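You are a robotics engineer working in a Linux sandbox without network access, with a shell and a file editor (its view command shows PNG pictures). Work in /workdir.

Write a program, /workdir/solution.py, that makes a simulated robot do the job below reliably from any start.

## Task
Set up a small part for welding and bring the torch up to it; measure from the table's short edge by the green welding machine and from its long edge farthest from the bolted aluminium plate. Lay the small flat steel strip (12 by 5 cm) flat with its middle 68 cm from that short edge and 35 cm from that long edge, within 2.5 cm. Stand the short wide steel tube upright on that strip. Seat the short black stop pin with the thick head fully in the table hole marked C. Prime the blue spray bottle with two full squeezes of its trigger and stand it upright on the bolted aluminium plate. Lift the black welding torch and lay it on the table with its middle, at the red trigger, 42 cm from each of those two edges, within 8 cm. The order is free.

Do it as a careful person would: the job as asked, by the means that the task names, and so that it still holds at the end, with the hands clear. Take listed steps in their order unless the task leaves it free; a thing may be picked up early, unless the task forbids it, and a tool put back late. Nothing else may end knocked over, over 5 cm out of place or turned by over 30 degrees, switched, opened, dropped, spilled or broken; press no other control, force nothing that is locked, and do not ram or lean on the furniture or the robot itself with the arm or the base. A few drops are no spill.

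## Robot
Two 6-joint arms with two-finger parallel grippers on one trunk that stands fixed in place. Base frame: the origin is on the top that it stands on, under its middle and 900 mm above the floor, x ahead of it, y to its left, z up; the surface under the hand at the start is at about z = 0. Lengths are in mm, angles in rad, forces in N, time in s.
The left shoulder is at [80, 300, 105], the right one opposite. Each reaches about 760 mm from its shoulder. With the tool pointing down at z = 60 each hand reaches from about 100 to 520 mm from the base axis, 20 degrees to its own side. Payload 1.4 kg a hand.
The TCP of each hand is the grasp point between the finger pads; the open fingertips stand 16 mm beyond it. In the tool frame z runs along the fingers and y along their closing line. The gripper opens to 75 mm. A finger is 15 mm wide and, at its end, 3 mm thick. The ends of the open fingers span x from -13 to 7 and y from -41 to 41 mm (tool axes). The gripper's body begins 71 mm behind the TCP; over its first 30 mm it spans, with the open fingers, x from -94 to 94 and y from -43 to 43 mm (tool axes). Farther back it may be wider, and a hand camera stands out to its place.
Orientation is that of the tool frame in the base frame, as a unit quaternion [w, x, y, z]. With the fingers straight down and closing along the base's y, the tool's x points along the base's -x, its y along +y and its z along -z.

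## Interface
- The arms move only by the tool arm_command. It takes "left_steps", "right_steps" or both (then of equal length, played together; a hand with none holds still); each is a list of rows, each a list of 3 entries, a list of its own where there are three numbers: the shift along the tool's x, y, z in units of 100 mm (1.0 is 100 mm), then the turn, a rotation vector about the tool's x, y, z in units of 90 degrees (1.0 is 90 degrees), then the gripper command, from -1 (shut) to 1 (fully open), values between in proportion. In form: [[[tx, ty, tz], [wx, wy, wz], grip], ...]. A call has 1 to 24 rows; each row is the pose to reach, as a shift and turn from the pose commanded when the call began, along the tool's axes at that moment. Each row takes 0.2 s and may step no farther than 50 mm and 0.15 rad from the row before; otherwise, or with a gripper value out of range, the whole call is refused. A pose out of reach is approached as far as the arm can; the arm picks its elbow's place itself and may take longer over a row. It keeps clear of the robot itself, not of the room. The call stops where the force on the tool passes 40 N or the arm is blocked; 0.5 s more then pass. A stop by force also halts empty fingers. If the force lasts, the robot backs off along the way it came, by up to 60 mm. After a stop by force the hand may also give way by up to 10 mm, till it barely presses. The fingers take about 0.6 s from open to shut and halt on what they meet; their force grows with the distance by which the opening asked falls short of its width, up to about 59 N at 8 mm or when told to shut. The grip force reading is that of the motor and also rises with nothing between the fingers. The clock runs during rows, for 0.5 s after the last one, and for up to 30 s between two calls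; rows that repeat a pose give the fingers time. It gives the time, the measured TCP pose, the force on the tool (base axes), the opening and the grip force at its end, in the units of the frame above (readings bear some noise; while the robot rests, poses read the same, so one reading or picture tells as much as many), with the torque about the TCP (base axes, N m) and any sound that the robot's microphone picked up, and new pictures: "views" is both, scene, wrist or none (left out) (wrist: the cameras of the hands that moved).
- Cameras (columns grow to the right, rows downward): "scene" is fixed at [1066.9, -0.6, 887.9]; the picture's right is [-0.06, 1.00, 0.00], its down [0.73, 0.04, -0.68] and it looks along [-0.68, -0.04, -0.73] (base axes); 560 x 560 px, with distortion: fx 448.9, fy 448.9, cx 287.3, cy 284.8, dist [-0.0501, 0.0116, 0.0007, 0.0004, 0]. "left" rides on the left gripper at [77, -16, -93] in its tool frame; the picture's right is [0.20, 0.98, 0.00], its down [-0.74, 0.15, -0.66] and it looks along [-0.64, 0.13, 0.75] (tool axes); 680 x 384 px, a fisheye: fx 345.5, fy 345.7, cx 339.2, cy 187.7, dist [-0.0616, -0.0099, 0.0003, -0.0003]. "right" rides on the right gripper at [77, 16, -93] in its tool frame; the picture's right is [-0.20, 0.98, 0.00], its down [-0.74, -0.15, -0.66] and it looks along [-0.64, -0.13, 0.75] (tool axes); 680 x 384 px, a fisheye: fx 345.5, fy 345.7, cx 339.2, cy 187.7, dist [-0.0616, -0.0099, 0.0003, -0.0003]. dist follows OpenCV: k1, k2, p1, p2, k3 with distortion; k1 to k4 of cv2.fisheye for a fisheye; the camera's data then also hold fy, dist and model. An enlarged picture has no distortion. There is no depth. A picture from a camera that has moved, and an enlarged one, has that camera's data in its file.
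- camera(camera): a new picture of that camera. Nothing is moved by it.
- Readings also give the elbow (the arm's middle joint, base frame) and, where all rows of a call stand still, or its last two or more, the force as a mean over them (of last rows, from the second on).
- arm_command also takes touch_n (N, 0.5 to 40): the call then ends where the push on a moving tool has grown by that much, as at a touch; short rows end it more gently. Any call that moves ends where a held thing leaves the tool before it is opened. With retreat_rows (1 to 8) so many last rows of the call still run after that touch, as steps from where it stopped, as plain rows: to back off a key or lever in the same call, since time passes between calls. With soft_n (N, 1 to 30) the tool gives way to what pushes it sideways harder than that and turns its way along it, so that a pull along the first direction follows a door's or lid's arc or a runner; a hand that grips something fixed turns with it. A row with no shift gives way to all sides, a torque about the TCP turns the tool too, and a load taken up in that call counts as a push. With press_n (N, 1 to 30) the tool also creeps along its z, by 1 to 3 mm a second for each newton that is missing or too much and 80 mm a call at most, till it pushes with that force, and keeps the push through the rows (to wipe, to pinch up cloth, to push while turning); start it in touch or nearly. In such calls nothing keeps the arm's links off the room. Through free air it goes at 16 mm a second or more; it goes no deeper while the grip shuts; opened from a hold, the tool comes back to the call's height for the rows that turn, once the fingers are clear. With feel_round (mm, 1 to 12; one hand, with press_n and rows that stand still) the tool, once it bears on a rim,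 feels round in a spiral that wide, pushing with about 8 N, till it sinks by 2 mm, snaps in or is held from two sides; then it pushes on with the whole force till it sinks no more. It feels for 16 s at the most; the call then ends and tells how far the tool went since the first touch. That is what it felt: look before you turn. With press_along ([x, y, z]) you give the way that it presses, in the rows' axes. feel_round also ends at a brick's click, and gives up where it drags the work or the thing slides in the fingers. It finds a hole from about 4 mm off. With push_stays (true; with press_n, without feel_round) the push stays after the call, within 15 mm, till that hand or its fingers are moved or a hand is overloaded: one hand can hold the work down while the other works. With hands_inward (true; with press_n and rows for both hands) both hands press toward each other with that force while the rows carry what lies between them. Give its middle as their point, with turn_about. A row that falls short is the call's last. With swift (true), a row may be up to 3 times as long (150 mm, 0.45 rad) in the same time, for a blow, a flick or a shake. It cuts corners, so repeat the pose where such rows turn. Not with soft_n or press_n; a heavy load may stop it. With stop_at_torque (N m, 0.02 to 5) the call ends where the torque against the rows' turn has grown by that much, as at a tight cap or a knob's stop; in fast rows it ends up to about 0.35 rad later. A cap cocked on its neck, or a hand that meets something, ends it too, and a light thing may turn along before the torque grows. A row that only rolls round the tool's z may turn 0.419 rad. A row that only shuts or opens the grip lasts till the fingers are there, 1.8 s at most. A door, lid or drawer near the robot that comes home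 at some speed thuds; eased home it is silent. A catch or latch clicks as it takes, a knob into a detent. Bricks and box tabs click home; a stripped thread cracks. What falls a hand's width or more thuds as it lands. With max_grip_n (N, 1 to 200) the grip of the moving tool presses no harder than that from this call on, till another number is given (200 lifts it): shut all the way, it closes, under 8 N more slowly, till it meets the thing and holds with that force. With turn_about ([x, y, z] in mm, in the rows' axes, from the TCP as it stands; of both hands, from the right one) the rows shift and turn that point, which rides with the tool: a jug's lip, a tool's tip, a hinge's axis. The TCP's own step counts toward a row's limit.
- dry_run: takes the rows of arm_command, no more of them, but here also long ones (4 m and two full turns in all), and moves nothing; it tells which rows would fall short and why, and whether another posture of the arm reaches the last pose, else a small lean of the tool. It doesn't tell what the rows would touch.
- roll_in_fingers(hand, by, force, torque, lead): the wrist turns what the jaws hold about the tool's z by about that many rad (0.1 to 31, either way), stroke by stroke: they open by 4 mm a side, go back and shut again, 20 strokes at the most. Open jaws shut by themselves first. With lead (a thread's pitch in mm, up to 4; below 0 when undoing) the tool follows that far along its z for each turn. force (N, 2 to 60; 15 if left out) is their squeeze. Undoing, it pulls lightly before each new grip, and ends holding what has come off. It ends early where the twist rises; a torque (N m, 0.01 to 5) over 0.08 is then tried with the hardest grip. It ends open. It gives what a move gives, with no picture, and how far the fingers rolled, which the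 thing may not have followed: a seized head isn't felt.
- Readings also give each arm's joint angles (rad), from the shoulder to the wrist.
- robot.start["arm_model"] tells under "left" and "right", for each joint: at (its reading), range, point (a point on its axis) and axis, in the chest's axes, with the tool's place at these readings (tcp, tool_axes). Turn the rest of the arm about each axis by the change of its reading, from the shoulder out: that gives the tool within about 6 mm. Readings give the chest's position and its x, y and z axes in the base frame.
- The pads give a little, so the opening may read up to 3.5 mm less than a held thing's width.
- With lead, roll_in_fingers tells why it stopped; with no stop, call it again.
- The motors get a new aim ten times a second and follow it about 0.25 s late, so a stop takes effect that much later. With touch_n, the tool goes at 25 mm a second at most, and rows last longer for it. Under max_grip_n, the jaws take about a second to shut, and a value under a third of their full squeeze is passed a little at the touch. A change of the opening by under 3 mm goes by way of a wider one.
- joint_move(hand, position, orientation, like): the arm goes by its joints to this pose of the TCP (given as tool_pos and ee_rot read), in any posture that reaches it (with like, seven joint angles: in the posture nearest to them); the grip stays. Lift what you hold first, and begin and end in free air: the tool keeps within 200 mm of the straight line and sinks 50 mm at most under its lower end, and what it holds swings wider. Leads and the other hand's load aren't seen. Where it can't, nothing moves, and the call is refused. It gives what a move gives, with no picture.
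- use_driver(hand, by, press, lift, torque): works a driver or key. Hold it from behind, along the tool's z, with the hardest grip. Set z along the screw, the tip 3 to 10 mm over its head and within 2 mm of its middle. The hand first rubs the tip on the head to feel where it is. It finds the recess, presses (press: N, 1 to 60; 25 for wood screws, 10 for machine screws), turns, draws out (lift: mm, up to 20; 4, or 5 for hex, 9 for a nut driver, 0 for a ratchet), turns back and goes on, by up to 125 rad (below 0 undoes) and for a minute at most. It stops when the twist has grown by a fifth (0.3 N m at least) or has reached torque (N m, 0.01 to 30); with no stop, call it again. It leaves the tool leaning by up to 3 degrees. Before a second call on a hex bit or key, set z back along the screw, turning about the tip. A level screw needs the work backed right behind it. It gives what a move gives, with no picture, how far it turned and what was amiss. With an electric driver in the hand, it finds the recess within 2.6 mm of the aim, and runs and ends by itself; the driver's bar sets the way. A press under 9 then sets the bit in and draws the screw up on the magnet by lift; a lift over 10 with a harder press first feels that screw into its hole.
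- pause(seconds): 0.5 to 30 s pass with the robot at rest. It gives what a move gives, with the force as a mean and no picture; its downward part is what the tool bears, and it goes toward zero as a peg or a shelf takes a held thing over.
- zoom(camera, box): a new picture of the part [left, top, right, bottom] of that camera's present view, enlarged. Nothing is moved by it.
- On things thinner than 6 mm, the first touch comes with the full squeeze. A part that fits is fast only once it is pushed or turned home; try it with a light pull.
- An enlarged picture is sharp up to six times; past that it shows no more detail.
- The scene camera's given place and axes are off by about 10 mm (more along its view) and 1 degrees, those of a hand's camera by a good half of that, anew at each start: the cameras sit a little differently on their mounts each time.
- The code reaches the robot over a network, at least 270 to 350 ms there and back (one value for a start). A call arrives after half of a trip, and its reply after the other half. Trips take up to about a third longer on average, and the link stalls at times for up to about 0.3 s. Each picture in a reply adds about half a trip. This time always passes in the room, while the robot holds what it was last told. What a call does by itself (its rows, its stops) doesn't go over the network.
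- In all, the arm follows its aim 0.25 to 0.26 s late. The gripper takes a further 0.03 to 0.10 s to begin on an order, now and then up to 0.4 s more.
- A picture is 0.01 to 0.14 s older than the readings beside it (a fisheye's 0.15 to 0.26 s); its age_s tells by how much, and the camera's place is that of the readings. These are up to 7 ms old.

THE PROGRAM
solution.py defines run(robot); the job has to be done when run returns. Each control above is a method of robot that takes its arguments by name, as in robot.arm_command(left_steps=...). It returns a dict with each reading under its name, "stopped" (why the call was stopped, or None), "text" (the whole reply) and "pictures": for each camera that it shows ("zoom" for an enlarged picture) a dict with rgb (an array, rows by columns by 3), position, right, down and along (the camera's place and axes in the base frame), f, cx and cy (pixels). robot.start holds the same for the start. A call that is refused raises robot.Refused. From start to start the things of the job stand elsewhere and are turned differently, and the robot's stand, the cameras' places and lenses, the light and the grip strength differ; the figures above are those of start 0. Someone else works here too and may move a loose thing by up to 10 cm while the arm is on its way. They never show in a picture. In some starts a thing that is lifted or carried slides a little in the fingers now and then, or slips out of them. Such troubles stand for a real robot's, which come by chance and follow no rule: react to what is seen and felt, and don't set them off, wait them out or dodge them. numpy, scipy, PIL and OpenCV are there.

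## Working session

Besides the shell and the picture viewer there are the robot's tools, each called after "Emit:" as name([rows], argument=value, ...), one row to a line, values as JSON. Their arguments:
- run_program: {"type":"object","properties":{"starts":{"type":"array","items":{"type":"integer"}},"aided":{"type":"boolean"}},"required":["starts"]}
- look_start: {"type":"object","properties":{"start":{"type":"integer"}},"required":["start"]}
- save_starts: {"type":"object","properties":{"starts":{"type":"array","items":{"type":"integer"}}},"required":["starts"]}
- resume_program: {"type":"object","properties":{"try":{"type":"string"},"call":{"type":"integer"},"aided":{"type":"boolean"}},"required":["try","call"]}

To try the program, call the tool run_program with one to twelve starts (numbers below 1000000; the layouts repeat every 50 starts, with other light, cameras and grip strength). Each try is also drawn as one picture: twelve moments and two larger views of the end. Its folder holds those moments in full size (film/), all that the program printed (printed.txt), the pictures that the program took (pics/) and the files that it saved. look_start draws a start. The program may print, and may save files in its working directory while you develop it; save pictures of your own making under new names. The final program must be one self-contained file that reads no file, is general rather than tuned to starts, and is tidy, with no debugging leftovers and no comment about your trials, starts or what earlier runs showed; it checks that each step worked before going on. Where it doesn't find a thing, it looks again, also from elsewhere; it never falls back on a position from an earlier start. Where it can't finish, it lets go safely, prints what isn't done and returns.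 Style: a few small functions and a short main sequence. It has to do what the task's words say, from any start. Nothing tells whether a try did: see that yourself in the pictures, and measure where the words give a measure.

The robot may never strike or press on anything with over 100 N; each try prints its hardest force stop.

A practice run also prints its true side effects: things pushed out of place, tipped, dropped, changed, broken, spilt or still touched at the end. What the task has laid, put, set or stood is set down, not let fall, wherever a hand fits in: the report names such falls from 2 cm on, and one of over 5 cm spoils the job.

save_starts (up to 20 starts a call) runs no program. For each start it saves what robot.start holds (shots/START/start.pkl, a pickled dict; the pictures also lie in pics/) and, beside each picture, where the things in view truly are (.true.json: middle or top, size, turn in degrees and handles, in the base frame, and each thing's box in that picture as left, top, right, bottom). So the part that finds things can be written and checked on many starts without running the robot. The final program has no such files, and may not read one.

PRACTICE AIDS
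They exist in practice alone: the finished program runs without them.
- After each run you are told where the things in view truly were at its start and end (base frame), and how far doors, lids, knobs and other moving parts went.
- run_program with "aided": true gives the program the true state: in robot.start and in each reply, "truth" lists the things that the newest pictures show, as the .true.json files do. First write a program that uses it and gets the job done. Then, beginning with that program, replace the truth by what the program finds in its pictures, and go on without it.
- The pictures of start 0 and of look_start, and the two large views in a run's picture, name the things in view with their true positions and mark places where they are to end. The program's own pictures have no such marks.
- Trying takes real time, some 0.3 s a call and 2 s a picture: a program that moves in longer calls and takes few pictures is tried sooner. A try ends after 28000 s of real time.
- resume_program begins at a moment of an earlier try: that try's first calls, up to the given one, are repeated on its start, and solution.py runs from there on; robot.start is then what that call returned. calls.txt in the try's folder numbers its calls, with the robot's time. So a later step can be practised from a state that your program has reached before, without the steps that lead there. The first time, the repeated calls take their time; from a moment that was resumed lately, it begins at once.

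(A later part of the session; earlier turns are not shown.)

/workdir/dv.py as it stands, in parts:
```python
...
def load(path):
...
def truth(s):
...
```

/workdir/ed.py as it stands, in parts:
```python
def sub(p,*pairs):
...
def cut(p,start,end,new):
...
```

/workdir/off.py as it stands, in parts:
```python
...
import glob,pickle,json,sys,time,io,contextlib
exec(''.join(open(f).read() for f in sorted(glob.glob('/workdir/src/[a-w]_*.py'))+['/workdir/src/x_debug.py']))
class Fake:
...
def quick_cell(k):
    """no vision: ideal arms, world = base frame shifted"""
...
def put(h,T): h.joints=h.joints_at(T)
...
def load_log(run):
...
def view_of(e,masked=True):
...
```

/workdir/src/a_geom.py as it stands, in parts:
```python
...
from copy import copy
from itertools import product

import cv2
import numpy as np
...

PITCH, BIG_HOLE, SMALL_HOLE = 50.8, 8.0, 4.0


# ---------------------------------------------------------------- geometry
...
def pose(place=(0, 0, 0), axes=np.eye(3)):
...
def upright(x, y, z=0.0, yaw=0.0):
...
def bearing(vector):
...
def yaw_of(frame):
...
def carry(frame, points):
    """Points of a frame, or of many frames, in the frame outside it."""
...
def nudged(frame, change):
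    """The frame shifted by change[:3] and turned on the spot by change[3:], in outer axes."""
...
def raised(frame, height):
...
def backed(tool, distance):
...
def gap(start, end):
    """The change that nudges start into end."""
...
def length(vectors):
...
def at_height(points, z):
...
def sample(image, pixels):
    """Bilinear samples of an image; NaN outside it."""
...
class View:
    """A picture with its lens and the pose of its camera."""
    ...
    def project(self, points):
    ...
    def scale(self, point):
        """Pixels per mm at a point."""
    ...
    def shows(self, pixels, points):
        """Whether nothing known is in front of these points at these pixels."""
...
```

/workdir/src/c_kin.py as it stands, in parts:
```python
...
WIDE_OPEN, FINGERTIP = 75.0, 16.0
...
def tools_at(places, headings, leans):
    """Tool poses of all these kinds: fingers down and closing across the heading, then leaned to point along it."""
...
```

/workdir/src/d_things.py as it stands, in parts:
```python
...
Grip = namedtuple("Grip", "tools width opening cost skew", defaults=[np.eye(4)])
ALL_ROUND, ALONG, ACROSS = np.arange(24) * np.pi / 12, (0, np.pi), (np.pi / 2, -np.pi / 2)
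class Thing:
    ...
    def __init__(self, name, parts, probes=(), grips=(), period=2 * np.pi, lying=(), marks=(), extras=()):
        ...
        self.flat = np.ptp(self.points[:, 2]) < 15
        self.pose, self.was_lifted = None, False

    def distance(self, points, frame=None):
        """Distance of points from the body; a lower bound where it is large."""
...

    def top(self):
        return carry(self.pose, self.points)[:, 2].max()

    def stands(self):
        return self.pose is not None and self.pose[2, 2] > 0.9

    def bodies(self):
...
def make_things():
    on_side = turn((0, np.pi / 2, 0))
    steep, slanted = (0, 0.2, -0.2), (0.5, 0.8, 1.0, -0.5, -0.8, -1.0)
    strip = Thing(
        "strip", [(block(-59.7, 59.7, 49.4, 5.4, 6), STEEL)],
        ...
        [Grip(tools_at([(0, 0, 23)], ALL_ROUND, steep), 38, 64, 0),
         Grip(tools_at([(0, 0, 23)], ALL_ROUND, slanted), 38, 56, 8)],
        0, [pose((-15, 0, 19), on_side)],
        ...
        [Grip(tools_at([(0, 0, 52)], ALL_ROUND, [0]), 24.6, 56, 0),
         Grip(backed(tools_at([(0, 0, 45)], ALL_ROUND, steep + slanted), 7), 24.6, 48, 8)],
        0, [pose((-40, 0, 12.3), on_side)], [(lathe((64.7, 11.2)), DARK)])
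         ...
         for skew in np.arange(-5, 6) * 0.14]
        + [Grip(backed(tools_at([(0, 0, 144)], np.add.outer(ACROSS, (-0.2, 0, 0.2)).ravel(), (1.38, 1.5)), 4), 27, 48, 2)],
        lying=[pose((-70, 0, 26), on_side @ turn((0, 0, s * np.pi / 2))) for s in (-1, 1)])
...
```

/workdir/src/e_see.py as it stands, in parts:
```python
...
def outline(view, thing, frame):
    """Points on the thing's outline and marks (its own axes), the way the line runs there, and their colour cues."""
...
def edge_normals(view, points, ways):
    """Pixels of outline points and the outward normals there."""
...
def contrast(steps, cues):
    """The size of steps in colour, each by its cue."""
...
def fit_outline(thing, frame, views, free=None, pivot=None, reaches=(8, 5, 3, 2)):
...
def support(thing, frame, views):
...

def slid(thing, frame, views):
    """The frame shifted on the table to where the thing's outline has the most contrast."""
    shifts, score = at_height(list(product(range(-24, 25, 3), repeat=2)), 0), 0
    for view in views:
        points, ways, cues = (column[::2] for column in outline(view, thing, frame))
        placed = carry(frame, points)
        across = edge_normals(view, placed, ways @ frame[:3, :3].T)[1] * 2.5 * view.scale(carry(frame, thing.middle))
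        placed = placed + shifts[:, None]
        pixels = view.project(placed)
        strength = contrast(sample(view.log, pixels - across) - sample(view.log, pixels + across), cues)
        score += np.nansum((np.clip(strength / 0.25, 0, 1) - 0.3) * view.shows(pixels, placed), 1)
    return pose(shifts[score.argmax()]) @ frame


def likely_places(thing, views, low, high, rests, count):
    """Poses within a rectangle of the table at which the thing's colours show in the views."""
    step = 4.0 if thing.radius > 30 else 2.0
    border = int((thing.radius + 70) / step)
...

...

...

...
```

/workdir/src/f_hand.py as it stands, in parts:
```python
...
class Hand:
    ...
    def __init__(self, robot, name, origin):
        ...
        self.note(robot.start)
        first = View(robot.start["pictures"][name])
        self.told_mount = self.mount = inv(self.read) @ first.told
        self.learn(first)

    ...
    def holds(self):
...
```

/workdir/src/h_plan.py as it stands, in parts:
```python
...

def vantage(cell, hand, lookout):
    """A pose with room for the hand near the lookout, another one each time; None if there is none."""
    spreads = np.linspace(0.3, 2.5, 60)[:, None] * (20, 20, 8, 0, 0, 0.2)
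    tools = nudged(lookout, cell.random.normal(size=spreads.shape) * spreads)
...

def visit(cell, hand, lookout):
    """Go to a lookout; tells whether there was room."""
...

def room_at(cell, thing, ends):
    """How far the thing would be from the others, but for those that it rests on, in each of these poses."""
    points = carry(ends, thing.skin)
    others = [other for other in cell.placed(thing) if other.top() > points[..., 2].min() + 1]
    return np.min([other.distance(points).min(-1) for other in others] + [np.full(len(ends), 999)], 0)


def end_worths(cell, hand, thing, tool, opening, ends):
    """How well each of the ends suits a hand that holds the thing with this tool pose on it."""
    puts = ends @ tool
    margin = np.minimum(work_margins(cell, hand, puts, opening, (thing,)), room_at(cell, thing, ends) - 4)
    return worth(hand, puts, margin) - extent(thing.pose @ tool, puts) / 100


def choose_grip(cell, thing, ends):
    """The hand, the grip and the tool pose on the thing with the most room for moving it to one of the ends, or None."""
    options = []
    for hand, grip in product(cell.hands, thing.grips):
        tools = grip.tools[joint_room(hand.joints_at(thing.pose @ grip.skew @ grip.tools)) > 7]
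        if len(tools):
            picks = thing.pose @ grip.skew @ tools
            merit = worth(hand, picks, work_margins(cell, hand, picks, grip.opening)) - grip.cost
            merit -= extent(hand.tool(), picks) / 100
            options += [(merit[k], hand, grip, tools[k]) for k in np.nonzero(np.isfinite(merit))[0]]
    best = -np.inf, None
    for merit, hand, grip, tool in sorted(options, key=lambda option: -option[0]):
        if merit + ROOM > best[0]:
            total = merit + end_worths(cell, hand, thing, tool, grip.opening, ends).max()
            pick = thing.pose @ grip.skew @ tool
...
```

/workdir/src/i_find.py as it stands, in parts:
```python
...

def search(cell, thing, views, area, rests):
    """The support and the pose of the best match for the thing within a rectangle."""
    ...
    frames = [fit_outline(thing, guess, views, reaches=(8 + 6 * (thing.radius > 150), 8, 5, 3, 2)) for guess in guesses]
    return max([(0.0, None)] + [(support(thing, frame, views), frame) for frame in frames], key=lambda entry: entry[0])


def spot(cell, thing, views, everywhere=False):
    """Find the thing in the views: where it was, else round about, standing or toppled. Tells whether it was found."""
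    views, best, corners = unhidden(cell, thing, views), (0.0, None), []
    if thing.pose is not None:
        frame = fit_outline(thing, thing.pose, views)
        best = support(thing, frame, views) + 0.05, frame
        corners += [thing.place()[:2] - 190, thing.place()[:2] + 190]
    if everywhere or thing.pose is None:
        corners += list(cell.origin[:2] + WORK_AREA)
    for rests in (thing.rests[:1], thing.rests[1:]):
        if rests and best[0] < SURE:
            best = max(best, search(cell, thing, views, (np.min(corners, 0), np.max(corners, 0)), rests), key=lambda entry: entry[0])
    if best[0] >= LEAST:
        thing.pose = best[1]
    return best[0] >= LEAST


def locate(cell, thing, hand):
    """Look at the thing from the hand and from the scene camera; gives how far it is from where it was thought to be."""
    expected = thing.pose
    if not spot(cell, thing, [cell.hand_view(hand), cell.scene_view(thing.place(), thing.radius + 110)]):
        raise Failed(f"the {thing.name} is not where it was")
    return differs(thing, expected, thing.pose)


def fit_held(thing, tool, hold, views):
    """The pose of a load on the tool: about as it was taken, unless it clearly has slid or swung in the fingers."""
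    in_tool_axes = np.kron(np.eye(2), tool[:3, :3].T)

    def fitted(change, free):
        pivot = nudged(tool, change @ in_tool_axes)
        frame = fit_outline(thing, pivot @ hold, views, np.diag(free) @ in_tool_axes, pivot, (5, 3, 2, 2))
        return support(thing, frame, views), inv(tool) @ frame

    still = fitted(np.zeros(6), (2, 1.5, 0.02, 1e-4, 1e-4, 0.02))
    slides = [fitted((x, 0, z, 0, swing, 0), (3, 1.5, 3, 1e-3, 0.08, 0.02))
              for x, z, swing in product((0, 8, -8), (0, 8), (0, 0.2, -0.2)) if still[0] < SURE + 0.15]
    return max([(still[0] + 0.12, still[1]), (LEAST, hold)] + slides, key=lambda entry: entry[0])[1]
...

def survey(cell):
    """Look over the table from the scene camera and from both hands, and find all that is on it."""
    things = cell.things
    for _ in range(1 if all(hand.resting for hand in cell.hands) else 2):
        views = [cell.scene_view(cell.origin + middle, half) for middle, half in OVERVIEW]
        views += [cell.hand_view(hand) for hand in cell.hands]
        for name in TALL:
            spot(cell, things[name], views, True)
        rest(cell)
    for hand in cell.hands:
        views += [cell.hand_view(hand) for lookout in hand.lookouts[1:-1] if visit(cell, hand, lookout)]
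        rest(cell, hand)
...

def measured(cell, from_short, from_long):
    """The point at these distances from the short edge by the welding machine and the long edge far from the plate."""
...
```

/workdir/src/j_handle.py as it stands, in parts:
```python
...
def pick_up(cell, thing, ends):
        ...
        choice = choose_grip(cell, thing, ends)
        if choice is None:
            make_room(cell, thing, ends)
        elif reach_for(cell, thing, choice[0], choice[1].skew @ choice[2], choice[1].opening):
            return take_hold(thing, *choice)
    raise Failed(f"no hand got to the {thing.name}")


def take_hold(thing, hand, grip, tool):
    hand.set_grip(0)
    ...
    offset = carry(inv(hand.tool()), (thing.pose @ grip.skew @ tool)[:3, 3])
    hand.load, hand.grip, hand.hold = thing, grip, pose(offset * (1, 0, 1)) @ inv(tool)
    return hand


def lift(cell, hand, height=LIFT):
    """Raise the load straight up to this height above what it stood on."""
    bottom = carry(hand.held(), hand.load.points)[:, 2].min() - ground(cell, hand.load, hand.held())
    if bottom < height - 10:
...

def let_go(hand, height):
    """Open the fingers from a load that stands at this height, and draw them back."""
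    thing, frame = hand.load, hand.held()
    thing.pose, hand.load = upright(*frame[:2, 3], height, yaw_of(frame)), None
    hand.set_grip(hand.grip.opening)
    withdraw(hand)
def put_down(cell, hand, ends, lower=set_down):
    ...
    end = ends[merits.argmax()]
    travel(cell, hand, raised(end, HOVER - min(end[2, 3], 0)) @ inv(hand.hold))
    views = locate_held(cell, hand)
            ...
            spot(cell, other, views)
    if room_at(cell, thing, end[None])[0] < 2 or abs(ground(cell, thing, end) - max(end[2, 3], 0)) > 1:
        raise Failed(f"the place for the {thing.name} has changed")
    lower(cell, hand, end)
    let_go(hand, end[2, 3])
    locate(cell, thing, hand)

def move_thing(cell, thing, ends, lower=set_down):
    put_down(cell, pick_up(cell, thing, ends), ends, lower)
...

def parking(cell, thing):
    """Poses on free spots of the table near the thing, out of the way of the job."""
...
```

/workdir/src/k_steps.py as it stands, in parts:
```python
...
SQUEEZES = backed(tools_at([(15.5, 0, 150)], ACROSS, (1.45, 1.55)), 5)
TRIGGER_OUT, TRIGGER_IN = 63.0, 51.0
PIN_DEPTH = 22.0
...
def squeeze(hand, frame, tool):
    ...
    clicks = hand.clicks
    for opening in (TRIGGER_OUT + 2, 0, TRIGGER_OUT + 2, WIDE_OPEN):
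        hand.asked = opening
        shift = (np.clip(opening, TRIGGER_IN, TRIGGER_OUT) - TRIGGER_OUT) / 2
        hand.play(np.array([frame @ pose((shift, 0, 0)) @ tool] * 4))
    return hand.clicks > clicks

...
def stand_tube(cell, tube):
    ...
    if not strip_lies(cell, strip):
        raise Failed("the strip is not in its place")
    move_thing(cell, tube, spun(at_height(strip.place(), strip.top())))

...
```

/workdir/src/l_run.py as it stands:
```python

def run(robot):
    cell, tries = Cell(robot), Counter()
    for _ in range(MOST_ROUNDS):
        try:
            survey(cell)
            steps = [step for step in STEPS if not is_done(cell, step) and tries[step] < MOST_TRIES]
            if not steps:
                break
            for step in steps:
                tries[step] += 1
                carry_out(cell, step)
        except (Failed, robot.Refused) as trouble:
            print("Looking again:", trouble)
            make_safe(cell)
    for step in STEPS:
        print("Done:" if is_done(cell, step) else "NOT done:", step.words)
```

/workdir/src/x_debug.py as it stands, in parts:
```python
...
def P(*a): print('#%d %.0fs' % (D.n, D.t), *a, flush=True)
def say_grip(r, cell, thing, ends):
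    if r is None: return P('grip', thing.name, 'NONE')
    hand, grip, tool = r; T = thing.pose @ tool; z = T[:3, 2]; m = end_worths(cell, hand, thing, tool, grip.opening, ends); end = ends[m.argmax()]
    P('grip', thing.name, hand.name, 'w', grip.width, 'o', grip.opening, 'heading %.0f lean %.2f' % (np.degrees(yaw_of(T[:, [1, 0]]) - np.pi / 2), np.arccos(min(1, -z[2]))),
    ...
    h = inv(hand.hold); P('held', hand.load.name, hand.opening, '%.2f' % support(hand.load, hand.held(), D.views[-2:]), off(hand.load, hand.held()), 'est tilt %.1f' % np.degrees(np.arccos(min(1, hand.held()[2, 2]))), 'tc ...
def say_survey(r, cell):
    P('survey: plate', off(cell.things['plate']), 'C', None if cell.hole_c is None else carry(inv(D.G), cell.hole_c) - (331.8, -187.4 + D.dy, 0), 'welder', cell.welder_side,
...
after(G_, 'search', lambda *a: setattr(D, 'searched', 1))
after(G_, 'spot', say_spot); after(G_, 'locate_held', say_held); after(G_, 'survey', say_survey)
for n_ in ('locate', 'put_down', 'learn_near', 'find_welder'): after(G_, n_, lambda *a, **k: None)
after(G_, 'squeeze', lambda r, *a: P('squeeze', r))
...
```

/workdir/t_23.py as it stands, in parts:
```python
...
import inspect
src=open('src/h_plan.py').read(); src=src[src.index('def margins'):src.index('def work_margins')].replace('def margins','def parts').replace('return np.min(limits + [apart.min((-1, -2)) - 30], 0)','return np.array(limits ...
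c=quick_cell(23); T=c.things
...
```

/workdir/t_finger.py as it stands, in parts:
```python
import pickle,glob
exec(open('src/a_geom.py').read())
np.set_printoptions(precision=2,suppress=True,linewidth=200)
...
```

View /workdir/viz/a.png

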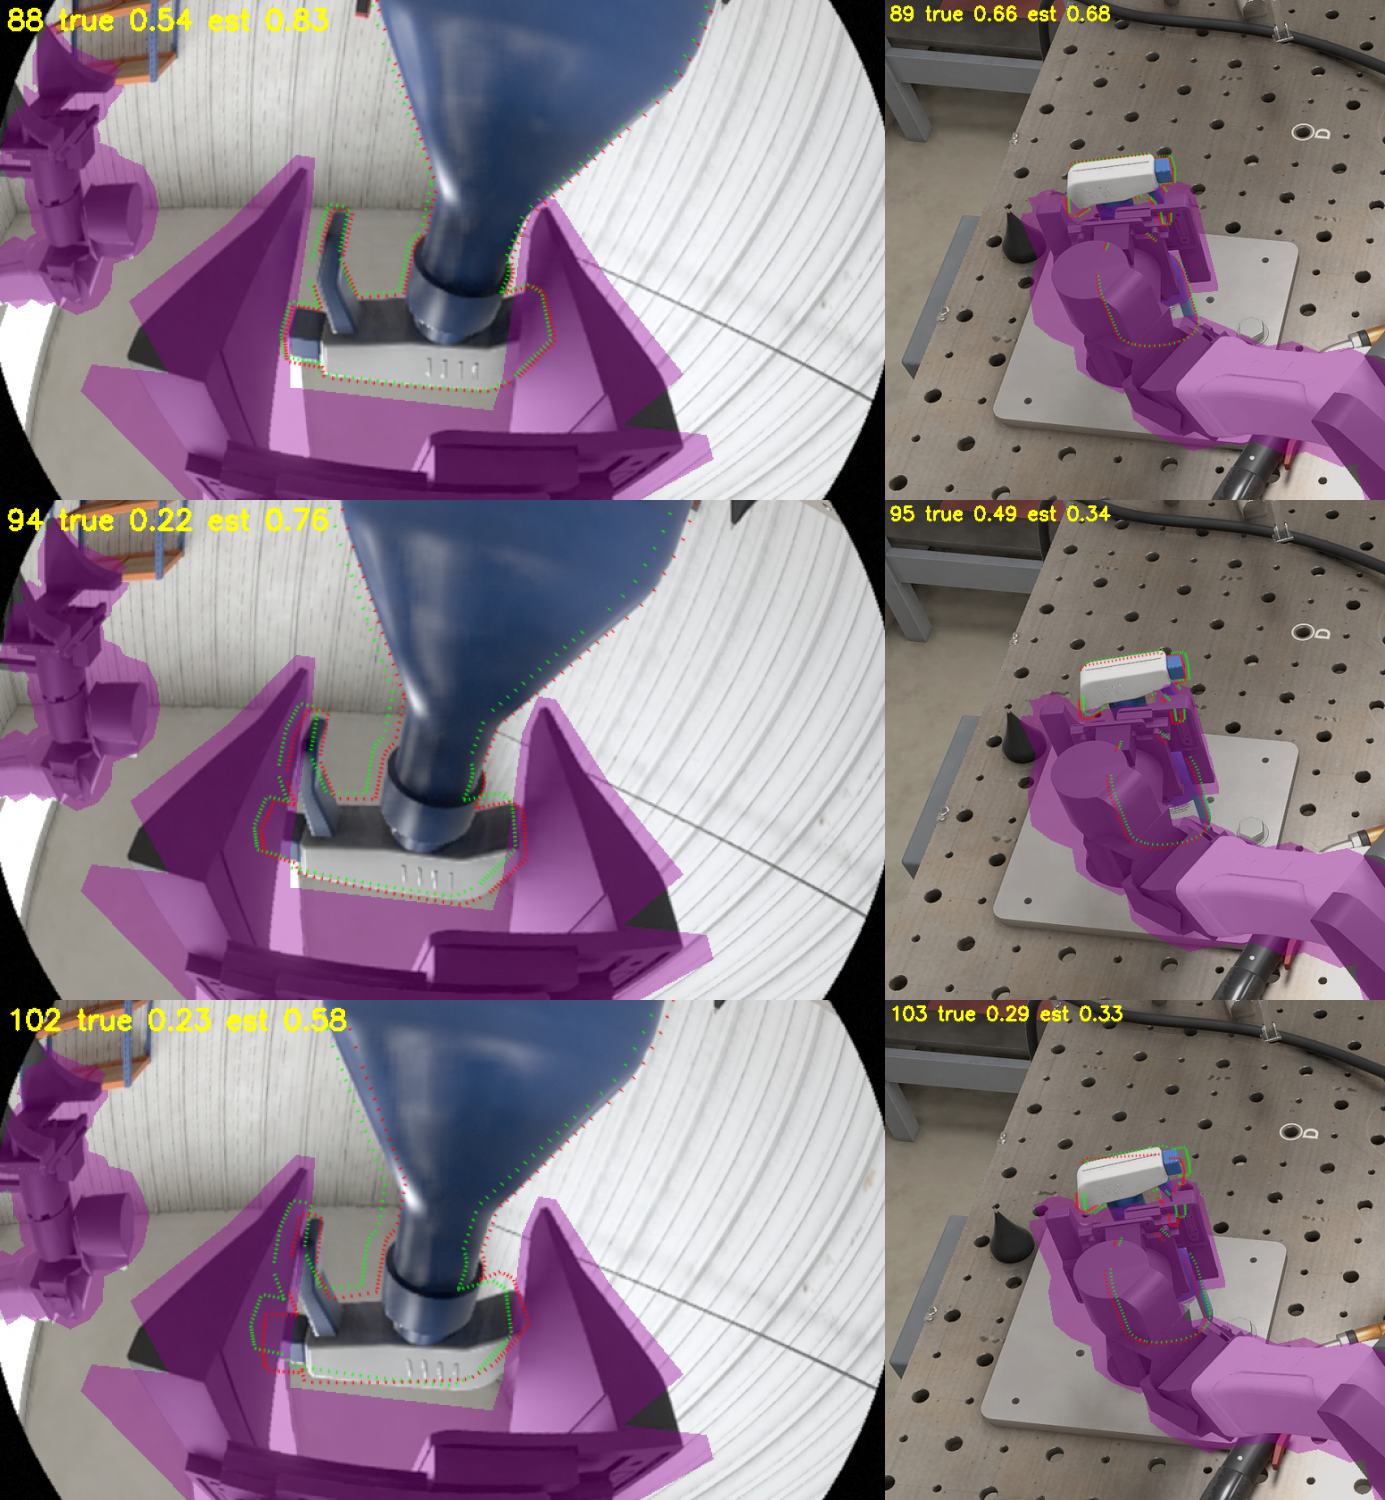

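```bash
cd /workdir && python3 - <<'E'
from ed import *
cut('e_see.py','def slid(','def likely_places(','''def slid(thing, frame, views):
    """The frame shifted on the table to the few spots nearby where the thing's outline has the most contrast."""
    shifts = at_height(2.0 * (np.moveaxis(np.indices((27, 27)), 0, -1) - 13), 0)
    score = np.zeros((27, 27))
    for view in views:
        points, ways, cues = (column[::2] for column in outline(view, thing, frame))
        placed = carry(frame, points)
        across = edge_normals(view, placed, ways @ frame[:3, :3].T)[1] * 1.5 * view.scale(carry(frame, thing.middle))
        placed = placed + shifts[..., None, :]
        pixels = view.project(placed)
        strength = contrast(sample(view.log, pixels - across) - sample(view.log, pixels + across), cues)
        score += np.nansum((np.clip(strength / 0.2, 0, 1) - 0.3) * view.shows(pixels, placed), -1)
    peaks = score == ndimage.maximum_filter(score, 7)
    return list(pose(shifts[peaks][np.argsort(-score[peaks])[:3]]) @ frame)


''')
cut('i_find.py','def search(','def spot(','''def room_at(cell, thing, ends):
    """How far the thing would be from the others, but for those that it rests on, in each of these poses."""
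    points = carry(ends, thing.skin)
    others = [other for other in cell.placed(thing) if other.top() > points[..., 2].min() + 1]
    return np.min([other.distance(points).min(-1) for other in others] + [np.full(len(ends), 999)], 0)


def best_match(cell, thing, views, guesses):
    """The support and the pose of the best fit from these guesses that doesn't lie within a larger thing."""
    larger, best = [other for other in cell.placed(thing) if other.radius > 75 and not other.flat], (0.0, None)
    for guess in guesses:
        frame = fit_outline(thing, raised(guess, ground(cell, thing, guess)), views, reaches=(8 + 6 * (thing.radius > 150), 8, 5, 3, 2))
        if thing.radius > 75 or all(other.distance(carry(frame, thing.skin)).min() > -5 for other in larger):
            best = max(best, (support(thing, frame, views), frame), key=first)
    return best


def search(cell, thing, views, area, rests):
    """The support and the pose of the best match for the thing within a rectangle."""
    guesses = likely_places(thing, views, *area, rests, 8)
    best = best_match(cell, thing, views, guesses)
    if best[0] < SURE + 0.1:
        nearby = [frame for guess in guesses[:3] for frame in slid(thing, guess, views)]
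        best = max(best, best_match(cell, thing, views, nearby), key=first)
    return best


''')
cut('i_find.py','def room_at(','def best_match(','')
sub('i_find.py','key=lambda entry: entry[0]','key=first')
sub('h_plan.py','key=lambda entry: entry[0]','key=first')
sub('a_geom.py','from itertools import product\n','from itertools import product\nfrom operator import itemgetter\n','PITCH, BIG_HOLE, SMALL_HOLE = 50.8, 8.0, 4.0\n','PITCH, BIG_HOLE, SMALL_HOLE = 50.8, 8.0, 4.0\nfirst = itemgetter(0)\n')
sub('f_hand.py','''        first = View(robot.start["pictures"][name])
        self.told_mount = self.mount = inv(self.read) @ first.told
        self.learn(first)''','''        view = View(robot.start["pictures"][name])
        self.told_mount = self.mount = inv(self.read) @ view.told
        self.learn(view)''')
E
cat > t_survey.py <<'E'
"""t_survey.py THING MODE runs... : from-scratch spot in each run's surveys"""
from off import *
def surveys(log):
    grp=[]
    for e in log+[dict(where=['x'])]:
        if e['where']==['survey'] or e['where']==[]: grp.append(e)
        elif grp:
            k=[i for i,g in enumerate(grp) if g['hand'] is None]; yield (grp[k[-3]:] if grp[0]['where'] else grp[1:-1]); grp=[]
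if __name__=='__main__':
  name,mode=sys.argv[1:3]; c=quick_cell(0)
  for run in sys.argv[3:]:
    log=load_log(run)
    for e in log: e.setdefault('where',[])
    for es in list(surveys(log))[:3]:
        if mode=='scene': es=[e for e in es if e['hand'] is None]
        V=[view_of(e) for e in es]; T=c.things; c.origin=D.G[:3,3]
        D.truth.setdefault('control pendant', dict(centre=[231, -375 + D.truth['welding table']['top'][1]+10, 33], yaw=-88))
        for n in T: T[n].pose=true_pose(n)
        th=T[name]; th.pose=None; t0=time.process_time()
        print(run,es[0]['call'],end=' '); spot(c,th,V,True); 
E
export OMP_NUM_THREADS=1; (python3 t_survey.py pin all 021_start13 020_start1 > /tmp/pin.txt 2>&1 &  python3 t_survey.py tube all 021_start25 020_start2 020_start6 021_start17 > /tmp/tube.txt 2>&1; wait); cat /tmp/pin.txt /tmp/tube.txt
```

```text
021_start13 13 #0 0s [] pin found 0.76 [0.1 0.3 0. ] yaw 0.0 tilt 0 searched
021_start13 163 #0 0s [] pin found 0.76 [0.3 0.2 0. ] yaw 0.0 tilt 0 searched
021_start13 250 #0 0s [] pin found 0.84 [ 0.5 -0.3 -1. ] yaw 0.0 tilt 90 LYING searched
020_start1 10 #0 0s [] pin found 0.79 [0.5 0.1 0. ] yaw 0.0 tilt 0 searched
020_start1 165 #0 0s [] pin found 0.75 [0.5 0.  0. ] yaw 0.0 tilt 0 searched
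020_start1 250 #0 0s [] pin found 0.57 [21.5  6.7  2. ] yaw 0.0 tilt 0 LYING searched
021_start25 9 #0 0s [] tube found 0.69 [0.2 0.2 0. ] yaw 0.0 tilt 0 searched
021_start25 56 #0 0s [] tube found 0.70 [0.3 0.2 0. ] yaw 0.0 tilt 0 searched
021_start25 97 #0 0s [] tube found 0.68 [-0.   0.3  0. ] yaw 0.0 tilt 0 searched
020_start2 9 #0 0s [] tube found 0.71 [ 0.1 -0.1  0. ] yaw 0.0 tilt 0 searched
020_start2 35 #0 0s [] tube found 0.70 [ 0.2 -0.1  0. ] yaw 0.0 tilt 0 searched
020_start2 198 #0 0s [] tube found 0.53 [185.1 162.9  -6. ] yaw 0.0 tilt 0 searched
020_start6 8 #0 0s [] tube found 0.65 [0.4 0.1 0. ] yaw 0.0 tilt 0 searched
020_start6 125 #0 0s [] tube found 0.69 [0.4 0.  0. ] yaw 0.0 tilt 0 searched
020_start6 269 #0 0s [] tube found 0.66 [0.7 0.1 0. ] yaw 0.0 tilt 0 searched
021_start17 9 #0 0s [] tube found 0.70 [0.2 0.  0. ] yaw 0.0 tilt 0 searched
021_start17 234 #0 0s [] tube LOST  searched
```

```bash
cd /workdir && python3 - <<'E'
from ed import *
# things
sub('d_things.py','''        self.pose, self.was_lifted = None, False
''','''        self.pose, self.left_at, self.was_lifted, self.tried = None, None, False, Counter()
''',
'''    def top(self):
        return carry(self.pose, self.points)[:, 2].max()
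''','''    def top(self):
        return carry(self.pose, self.points)[:, 2].max()

    def bottom(self, frame):
        return carry(frame, self.points)[:, 2].min()
''',
'''    steep, slanted = (0, 0.2, -0.2), (0.5, 0.8, 1.0, -0.5, -0.8, -1.0)
''','''    steep, slanted, flanking = (0, 0.2, -0.2), (0.5, -0.5, -0.65, -0.75, -0.85, 0.8, 1.05), (np.pi / 2, -np.pi / 2)
''',
'''         Grip(tools_at([(0, 0, 23)], ALL_ROUND, slanted), 38, 56, 8)],''',
'''         Grip(backed(tools_at([(0, 0, 24)], ALL_ROUND, slanted), 10), 38, 58, 8),
         Grip(tools_at([(0, 0, 15)], ALONG, flanking), 38, 62, 0)],''',
'''         Grip(backed(tools_at([(0, 0, 45)], ALL_ROUND, steep + slanted), 7), 24.6, 48, 8)],''',
'''         Grip(backed(tools_at([(0, 0, 52)], ALL_ROUND, steep + slanted), 7), 24.6, 48, 8),
         Grip(backed(tools_at([(0, 0, 42)], ALONG, flanking), 6), 24.6, 52, 0)],''',
'''(1.38, 1.5)), 4), 27, 48, 2)]''','''(1.38, 1.5)), 4), 30.5, 48, 2)]''')
# finding
cut('i_find.py','def spot(','def fit_held(','''def spot(cell, thing, views, everywhere=False):
    """Find the thing in the views: where it was, else round about, standing or toppled. Tells whether it was found."""
    views, best = unhidden(cell, thing, views), (0.0, None)
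    for known in (thing.pose, thing.left_at):
        if known is not None and best[0] < SURE:
            frame = fit_outline(thing, known, views)
            best = max(best, (support(thing, frame, views) + 0.05, frame), key=first)
    corners = [] if thing.pose is None else [thing.place()[:2] - 190, thing.place()[:2] + 190]
    if everywhere or thing.pose is None:
        corners += list(cell.origin[:2] + WORK_AREA)
    for rests in (thing.rests[:1], thing.rests[1:]):
        if rests and best[0] < SURE:
            best = max(best, search(cell, thing, views, (np.min(corners, 0), np.max(corners, 0)), rests), key=first)
    if best[0] >= LEAST:
        thing.pose = best[1]
    return best[0] >= LEAST


def take_bearing(cell, thing, hand, near, far):
    """A level hand's camera sees no holes: the thing, as the scene camera places it, tells where the hand is."""
    spot(cell, thing, [far])
    seen = fit_outline(thing, thing.pose, [near], 5 * np.eye(6)[:3])
    found = support(thing, seen, [near]) > SURE
    hand.errors[:3] += found * gap(seen, thing.pose)[:3]
    return found


def locate(cell, thing, hand):
    """Look at the thing from the hand and from the scene camera; gives how far it is from where it was thought to be."""
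    expected, level = thing.pose, hand.tool()[2, 2] > -0.22
    views = [cell.hand_view(hand), cell.scene_view(thing.place(), thing.radius + 110)]
    if not (level and take_bearing(cell, thing, hand, *views) or spot(cell, thing, views)):
        raise Failed(f"the {thing.name} is not where it was")
    return differs(thing, expected, thing.pose)


''')
sub('i_find.py','''def survey(cell):
    """Look over the table from the scene camera and from both hands, and find all that is on it."""''','''def look_over(cell, stray):
    """Look over the table from the scene camera and from both hands, and find what is on it."""''',
'if visit(cell, hand, lookout)]','if visit(cell, hand, lookout, stray)]',
'''def measured(''','''def survey(cell):
    """Look over the table until all is found, each time from farther off the usual lookouts."""
    for stray in (0.3, 1.5, 2.2):
        look_over(cell, stray)
        if cell.measurable() and len(cell.placed()) == len(cell.things):
            return


def measured(''')
sub('h_plan.py','''def vantage(cell, hand, lookout):
    """A pose with room for the hand near the lookout, another one each time; None if there is none."""
    spreads = np.linspace(0.3, 2.5, 60)''','''def vantage(cell, hand, lookout, stray):
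    """A pose with room for the hand near the lookout, another one each time; None if there is none."""
    spreads = np.linspace(stray, 2.5, 60)''','def visit(cell, hand, lookout):','def visit(cell, hand, lookout, stray=0.3):','vantage(cell, hand, lookout)\n','vantage(cell, hand, lookout, stray)\n',
'''            merit -= extent(hand.tool(), picks) / 100
''','''            merit -= extent(hand.tool(), picks) / 100 + 3 * thing.tried[hand, grip.opening]
''')
# handling
sub('j_handle.py','''        if choice is None:
            make_room(cell, thing, ends)
        elif reach_for(cell, thing, choice[0], choice[1].skew @ choice[2], choice[1].opening):
            return take_hold(thing, *choice)
''','''        if choice is None:
            make_room(cell, thing, ends)
            continue
        hand, grip, tool = choice
        thing.tried[hand, grip.opening] += 1
        if reach_for(cell, thing, hand, grip.skew @ tool, grip.opening):
            return take_hold(thing, hand, grip, tool)
''',
'''pose(offset * (1, 0, 1)) @ inv(tool)
''','''pose(offset * (1, 0, 1)) @ inv(tool)
    thing.tried.clear()
''',
'bottom = carry(hand.held(), hand.load.points)[:, 2].min() - ground(','bottom = hand.load.bottom(hand.held()) - ground(',
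'''def let_go(hand, height):
    """Open the fingers from a load that stands at this height, and draw them back."""
    thing, frame = hand.load, hand.held()
    thing.pose, hand.load = upright(*frame[:2, 3], height, yaw_of(frame)), None
''','''def let_go(hand, end):
    """Open the fingers from a load that rests about in this pose, and draw them back."""
    thing, hand.load = hand.load, None
    thing.pose = thing.left_at = nudged(end, gap(end, hand.held()) * (1, 1, 0, 0, 0, 1))
''',
'''    travel(cell, hand, raised(end, HOVER - min(end[2, 3], 0)) @ inv(hand.hold))''','''    travel(cell, hand, raised(end, HOVER - min(thing.bottom(end), 0)) @ inv(hand.hold))''',
'max(end[2, 3], 0)) > 1:','max(thing.bottom(end), 0)) > 1:','let_go(hand, end[2, 3])','let_go(hand, end)')
cut('j_handle.py','def parking(',None,'''def parking(cell, thing, rest=np.eye(4)):
    """Poses on free spots of the table near the thing, out of the way of the job."""
    spots = cell.holes.reshape(-1, 3) + (PITCH / 2, PITCH / 2, 0)
    spots = spots[(abs(spots - cell.origin - (290, 0, 0)) < (150, 330, 1)).all(1)]
    for place, clear in ((measured(cell, *STRIP_PLACE), 130), (cell.hole_c, 80)):
        spots = spots if place is None else spots[length(spots - place) > clear]
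    room = room_at(cell, thing, pose(spots) @ upright(0, 0, 0, yaw_of(thing.pose)))
    costs = length(spots - thing.place()) - 10 * np.minimum(room, 70)
    return np.concatenate([spun(spot)[::2] for spot in spots[np.argsort(costs)[:6]]]) @ rest


def movable_if(cell, thing, ends, changed, frame):
    """Whether a hand could move the thing to one of the ends if the changed thing had this pose (None: were gone)."""
    frame, changed.pose = changed.pose, frame
    choice = choose_grip(cell, thing, ends)
    changed.pose = frame
    return choice is not None


def make_room(cell, thing, ends):
    """Move aside what keeps the hands from the thing or its place, or else move the thing to where they can do more with it."""
    free = parking(cell, thing)
    loose = [other for other in cell.placed(thing) if other.name in ("tube", "pin", "strip")]
    for other in sorted(loose, key=lambda other: other.radius):
        if movable_if(cell, thing, ends, other, None) and choose_grip(cell, other, parking(cell, other)):
            return move_thing(cell, other, parking(cell, other))
    if not thing.stands() and not choose_grip(cell, thing, free):
        lying = parking(cell, thing, min(thing.rests, key=lambda rest: length(rest[2, :3] - thing.pose[2, :3])))
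        free = lying[[movable_if(cell, thing, np.r_[ends, free], thing, frame) for frame in lying]]
    if not len(free) or not choose_grip(cell, thing, free):
        raise Failed(f"no hand can move the {thing.name} from where it is")
    return move_thing(cell, thing, free)


def get_clear(cell, hand):
    """Open the fingers and draw them back as far as that gives more room."""
    if hand.load:
        frame = hand.held()
        hand.load.pose, hand.load = upright(*frame[:2, 3], ground(cell, hand.load, frame), yaw_of(frame)), None
    if hand.asked == 0:
        hand.set_grip(max(hand.opening + 20, 50))
    tools = np.array([backed(hand.tool(), back) for back in (0, BACK / 2, BACK)])
    withdraw(hand, tools[np.minimum(margins(cell, hand, tools, WIDE_OPEN), ROOM).argmax()])


def make_safe(cell):
    """After a mishap: set down what a hand still holds, and get the fingers clear."""
    for hand in cell.hands:
        with suppress(Failed, cell.robot.Refused):
            if hand.holds():
                put_down(cell, hand, parking(cell, hand.load))
        with suppress(cell.robot.Refused):
            if hand.holds():
                hand.press(5, 24)
            if not hand.resting:
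                get_clear(cell, hand)
''')
sub('k_steps.py','TRIGGER_OUT, TRIGGER_IN = 63.0, 51.0','TRIGGER_OUT, TRIGGER_IN = 62.0, 49.0',
'''    for opening in (TRIGGER_OUT + 2, 0, TRIGGER_OUT + 2, WIDE_OPEN):
        hand.asked = opening
        shift = (np.clip(opening, TRIGGER_IN, TRIGGER_OUT) - TRIGGER_OUT) / 2
        hand.play(np.array([frame @ pose((shift, 0, 0)) @ tool] * 4))
''','''    for opening in (64, 58, 53, 48, 0, 0, 49, 54, 59, 64, WIDE_OPEN):
        hand.asked = opening
        shift = (np.clip(opening + 1, TRIGGER_IN, TRIGGER_OUT) - TRIGGER_OUT) / 2
        hand.play(np.array([frame @ pose((shift, 0, 0)) @ tool] * 2))
''',
'''        raise Failed("the strip is not in its place")
''','''        raise Failed("the strip is not in its place")
''')
cut('l_run.py','def run(',None,'''def run(robot):
    cell, tries = Cell(robot), Counter()
    for _ in range(MOST_ROUNDS):
        try:
            survey(cell)
            steps = [step for step in STEPS if not is_done(cell, step) and tries[step] < MOST_TRIES]
            if not steps:
                break
            for step in sorted(steps, key=lambda step: tries[step] // 3):
                tries[step] += 1
                carry_out(cell, step)
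        except (Failed, robot.Refused) as trouble:
            print("Looking again:", trouble)
            make_safe(cell)
    for step in STEPS:
        print("Done:" if is_done(cell, step) else "NOT done:", step.words)
''')
sub('x_debug.py',"after(G_, 'survey', say_survey)","after(G_, 'look_over', say_survey); after(G_, 'survey', lambda *a: None)\nafter(G_, 'take_bearing', lambda r, c, t, h, near, far: P('took bearing', r, gap(near.pose, h.tool() @ nudged(h.mount, h.errors[15:]))[:3]))",'def say_survey(r, cell):','def say_survey(r, cell, *a):',
"def say_grip(r, cell, thing, ends):\n","def say_grip(r, cell, thing, ends):\n    if 'movable_if' in D.where: return\n","'learn_near', 'find_welder')","'learn_near', 'find_welder', 'movable_if')")
E
sed -i "s/e\['where'\]==\['survey'\]/e['where'] in (['survey'],['survey','look_over'])/" t_survey.py
cat > t_lying.py <<'E'
from off import *
G_["P"]=lambda *a:None; Hand.reaches=lambda *a:True
name=sys.argv[1]; rng=np.random.default_rng(int(sys.argv[2]))
for n in range(int(sys.argv[3])):
    k=int(rng.integers(30)); c=quick_cell(k); T=c.things; c.welder_side=1; c.hole_c=np.array([331.8,-187.4+D.dy,0])
    out=[]; t0=time.time()
    def goto(c,h,g):
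        w=route(c,h,g); out.append('r%d'%len(w) if len(w)>1 else ''); put(h,g)
    G_['travel']=goto
    def rest_(c,*hs):
        for h in hs or c.hands: goto(c,h,h.lookouts[-1])
    def mv(c,th,ends,lower=None):
        for _ in range(4):
            ch=choose_grip(c,th,ends)
            if ch: break
            out.append('ROOM('); make_room(c,th,ends); out.append(')')
        else: raise Failed('loop')
        h,g,tool=ch; m=end_worths(c,h,th,tool,g.opening,ends); e=ends[m.argmax()]
        out.append('%s %s%d a%.2f m%.0f w%.0f'%(th.name,h.name[0],g.opening,np.arctan2(-tool[2,0],-tool[2,2]),work_margins(c,h,(th.pose@g.skew@tool)[None],g.opening)[0],m.max()))
        goto(c,h,backed(th.pose@g.skew@tool,BACK)); put(h,raised(th.pose@tool,LIFT)); h.load,h.hold,o=th,inv(tool),h.opening; h.opening=g.width
        goto(c,h,raised(e,HOVER-min(e[2,3],0))@tool); h.load=None; h.opening=o; th.pose=e; put(h,backed(e@tool,BACK)); rest_(c)
    G_['move_thing']=mv
    th=T[name]; P0=measured(c,*STRIP_PLACE)
    if name!='bottle':
        T['bottle'].pose=upright(575,-40+D.dy,13); T['strip'].pose=upright(*P0,rng.uniform(0,3))
    if name=='pin': T['tube'].pose=upright(*P0[:2],6)
    mid=(th.place()+(c.hole_c if name=='pin' else P0 if name=='tube' else T['plate'].place()))/2
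    while True:
        th.pose=upright(*(mid[:2]+rng.normal(size=2)*55),0,rng.uniform(0,6.3))@th.rests[1]
        if min(o.distance(carry(th.pose,th.skin)).min() for o in c.placed(th))>0: break
    where=th.place(); yaw=np.degrees(bearing(-th.pose[:,2]))
    try:
        for h in c.hands: put(h,h.lookouts[-1])
        dict(pin=seat_pin,tube=stand_tube,bottle=stand_bottle)[name](c,th)
    except Failed as e: out.append('FAILED '+str(e))
    print(k,where[:2]-(0,D.dy),'%.0f'%yaw,'%.0fs'%(time.time()-t0),' '.join(o for o in out if o),flush=True)
E
export OMP_NUM_THREADS=1; (timeout 500 python3 t_lying.py pin 0 16 > /tmp/pin.txt 2>&1 &  timeout 500 python3 t_lying.py tube 0 16 > /tmp/tube.txt 2>&1; wait); cat /tmp/pin.txt /tmp/tube.txt
```

```text
25 [313.1 -80.9] 114 4s pin r48 a-0.75 m12 w-1 r2 r2 r2
19 [ 203.7 -128.1] -179 60s ROOM( pin l52 a-1.57 m4 w17 r2 ) pin l48 a-0.75 m12 w-9 r2 r3 r2
11 [ 207.3 -128.3] 132 8s ROOM( pin r48 a1.05 m11 w16 r2 r2 ) pin r56 a0.00 m16 w18 r2
25 [296.  -37.7] -170 58s ROOM( FAILED no hand can move the pin from where it is
0 [306.  -49.1] -42 3s pin l48 a-0.75 m4 w-7 r2 r2
3 [ 366.4 -169.8] -64 7s ROOM( pin l48 a-0.85 m6 w1 r2 ) pin r56 a0.00 m16 w19 r2
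21 [ 294.4 -118.5] -98 47s ROOM( FAILED no hand can move the pin from where it is
17 [378.1 -14. ] 104 63s ROOM( FAILED no hand can move the pin from where it is
9 [ 312.5 -170.8] -126 48s ROOM( pin r52 a1.57 m10 w19 r2 ) ROOM( pin r48 a1.05 m5 w16 r2 ) pin r56 a0.00 m16 w19 r2
7 [ 311.9 -161.3] -161 44s ROOM( pin r52 a1.57 m14 w19 r2 r2 ) ROOM( pin r48 a1.05 m12 w16 r2 r2 ) pin r56 a0.00 m16 w19 r2
17 [ 378.9 -128.3] -72 3s pin l48 a-0.75 m12 w-6 r3 r2
12 [373.1 -26.8] -48 55s ROOM( FAILED no hand can move the pin from where it is
19 [ 373.8 -164. ] 163 38s ROOM( pin r52 a1.57 m14 w18 r2 r2 ) ROOM( pin r48 a1.05 m12 w17 r2 r3 ) pin r56 a0.00 m16 w19 r2
3 [291.1  17.9] 11 3s pin r48 a-0.75 m6 w-1 r3 r2 r2
6 [ 213.9 -160.9] 156 39s ROOM( FAILED no hand can move the pin from where it is
25 [ 177.8 -188.6] 114 84s ROOM( tube r62 a-1.57 m12 w17 r2 r2 r2 ) tube r58 a-0.75 m10 w13 r2 r2 r2
19 [  97.1 -139.5] 83 84s ROOM( tube r62 a-1.57 m4 w9 r2 r3 ) tube r58 a-0.75 m6 w10 r2 r3 r2
25 [199.1 -96.4] -27 78s ROOM( FAILED no hand can move the tube from where it is
5 [ 164.8 -102.2] 55 83s ROOM( tube l62 a1.57 m5 w18 r2 r2 ) tube r58 a-0.75 m10 w11 r2 r2
25 [ 236. -155.] 141 71s ROOM( tube r58 a1.05 m8 w15 r2 r3 r2 ) tube r58 a-0.75 m10 w11 r2 r2 r2
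20 [ 315.6 -175.7] -64 6s ROOM( pin l56 a0.00 m16 w19 r2 ) tube l58 a-0.75 m8 w-4 r2
21 [308.3 -10.4] 121 3s tube r58 a-0.75 m4 w11 r3 r2
17 [ 143.  -140.7] -159 7s ROOM( pin l56 a0.00 m16 w19 r2 ) tube l58 a-0.75 m5 w-5 r3
20 [ 329.2 -133.8] -72 8s ROOM( pin l56 a0.00 m16 w19 r2 ) tube l58 a-0.65 m10 w-0 r3 r2
10 [ 101.8 -117.6] 155 3s tube r58 a-0.75 m10 w10 r2 r3 r2
12 [ 339.7 -190.1] 163 65s ROOM( tube r62 a1.57 m12 w17 r2 ) ROOM( pin l56 a0.00 m16 w19 r2 ) tube l58 a-0.75 m10 w-6 r3
```

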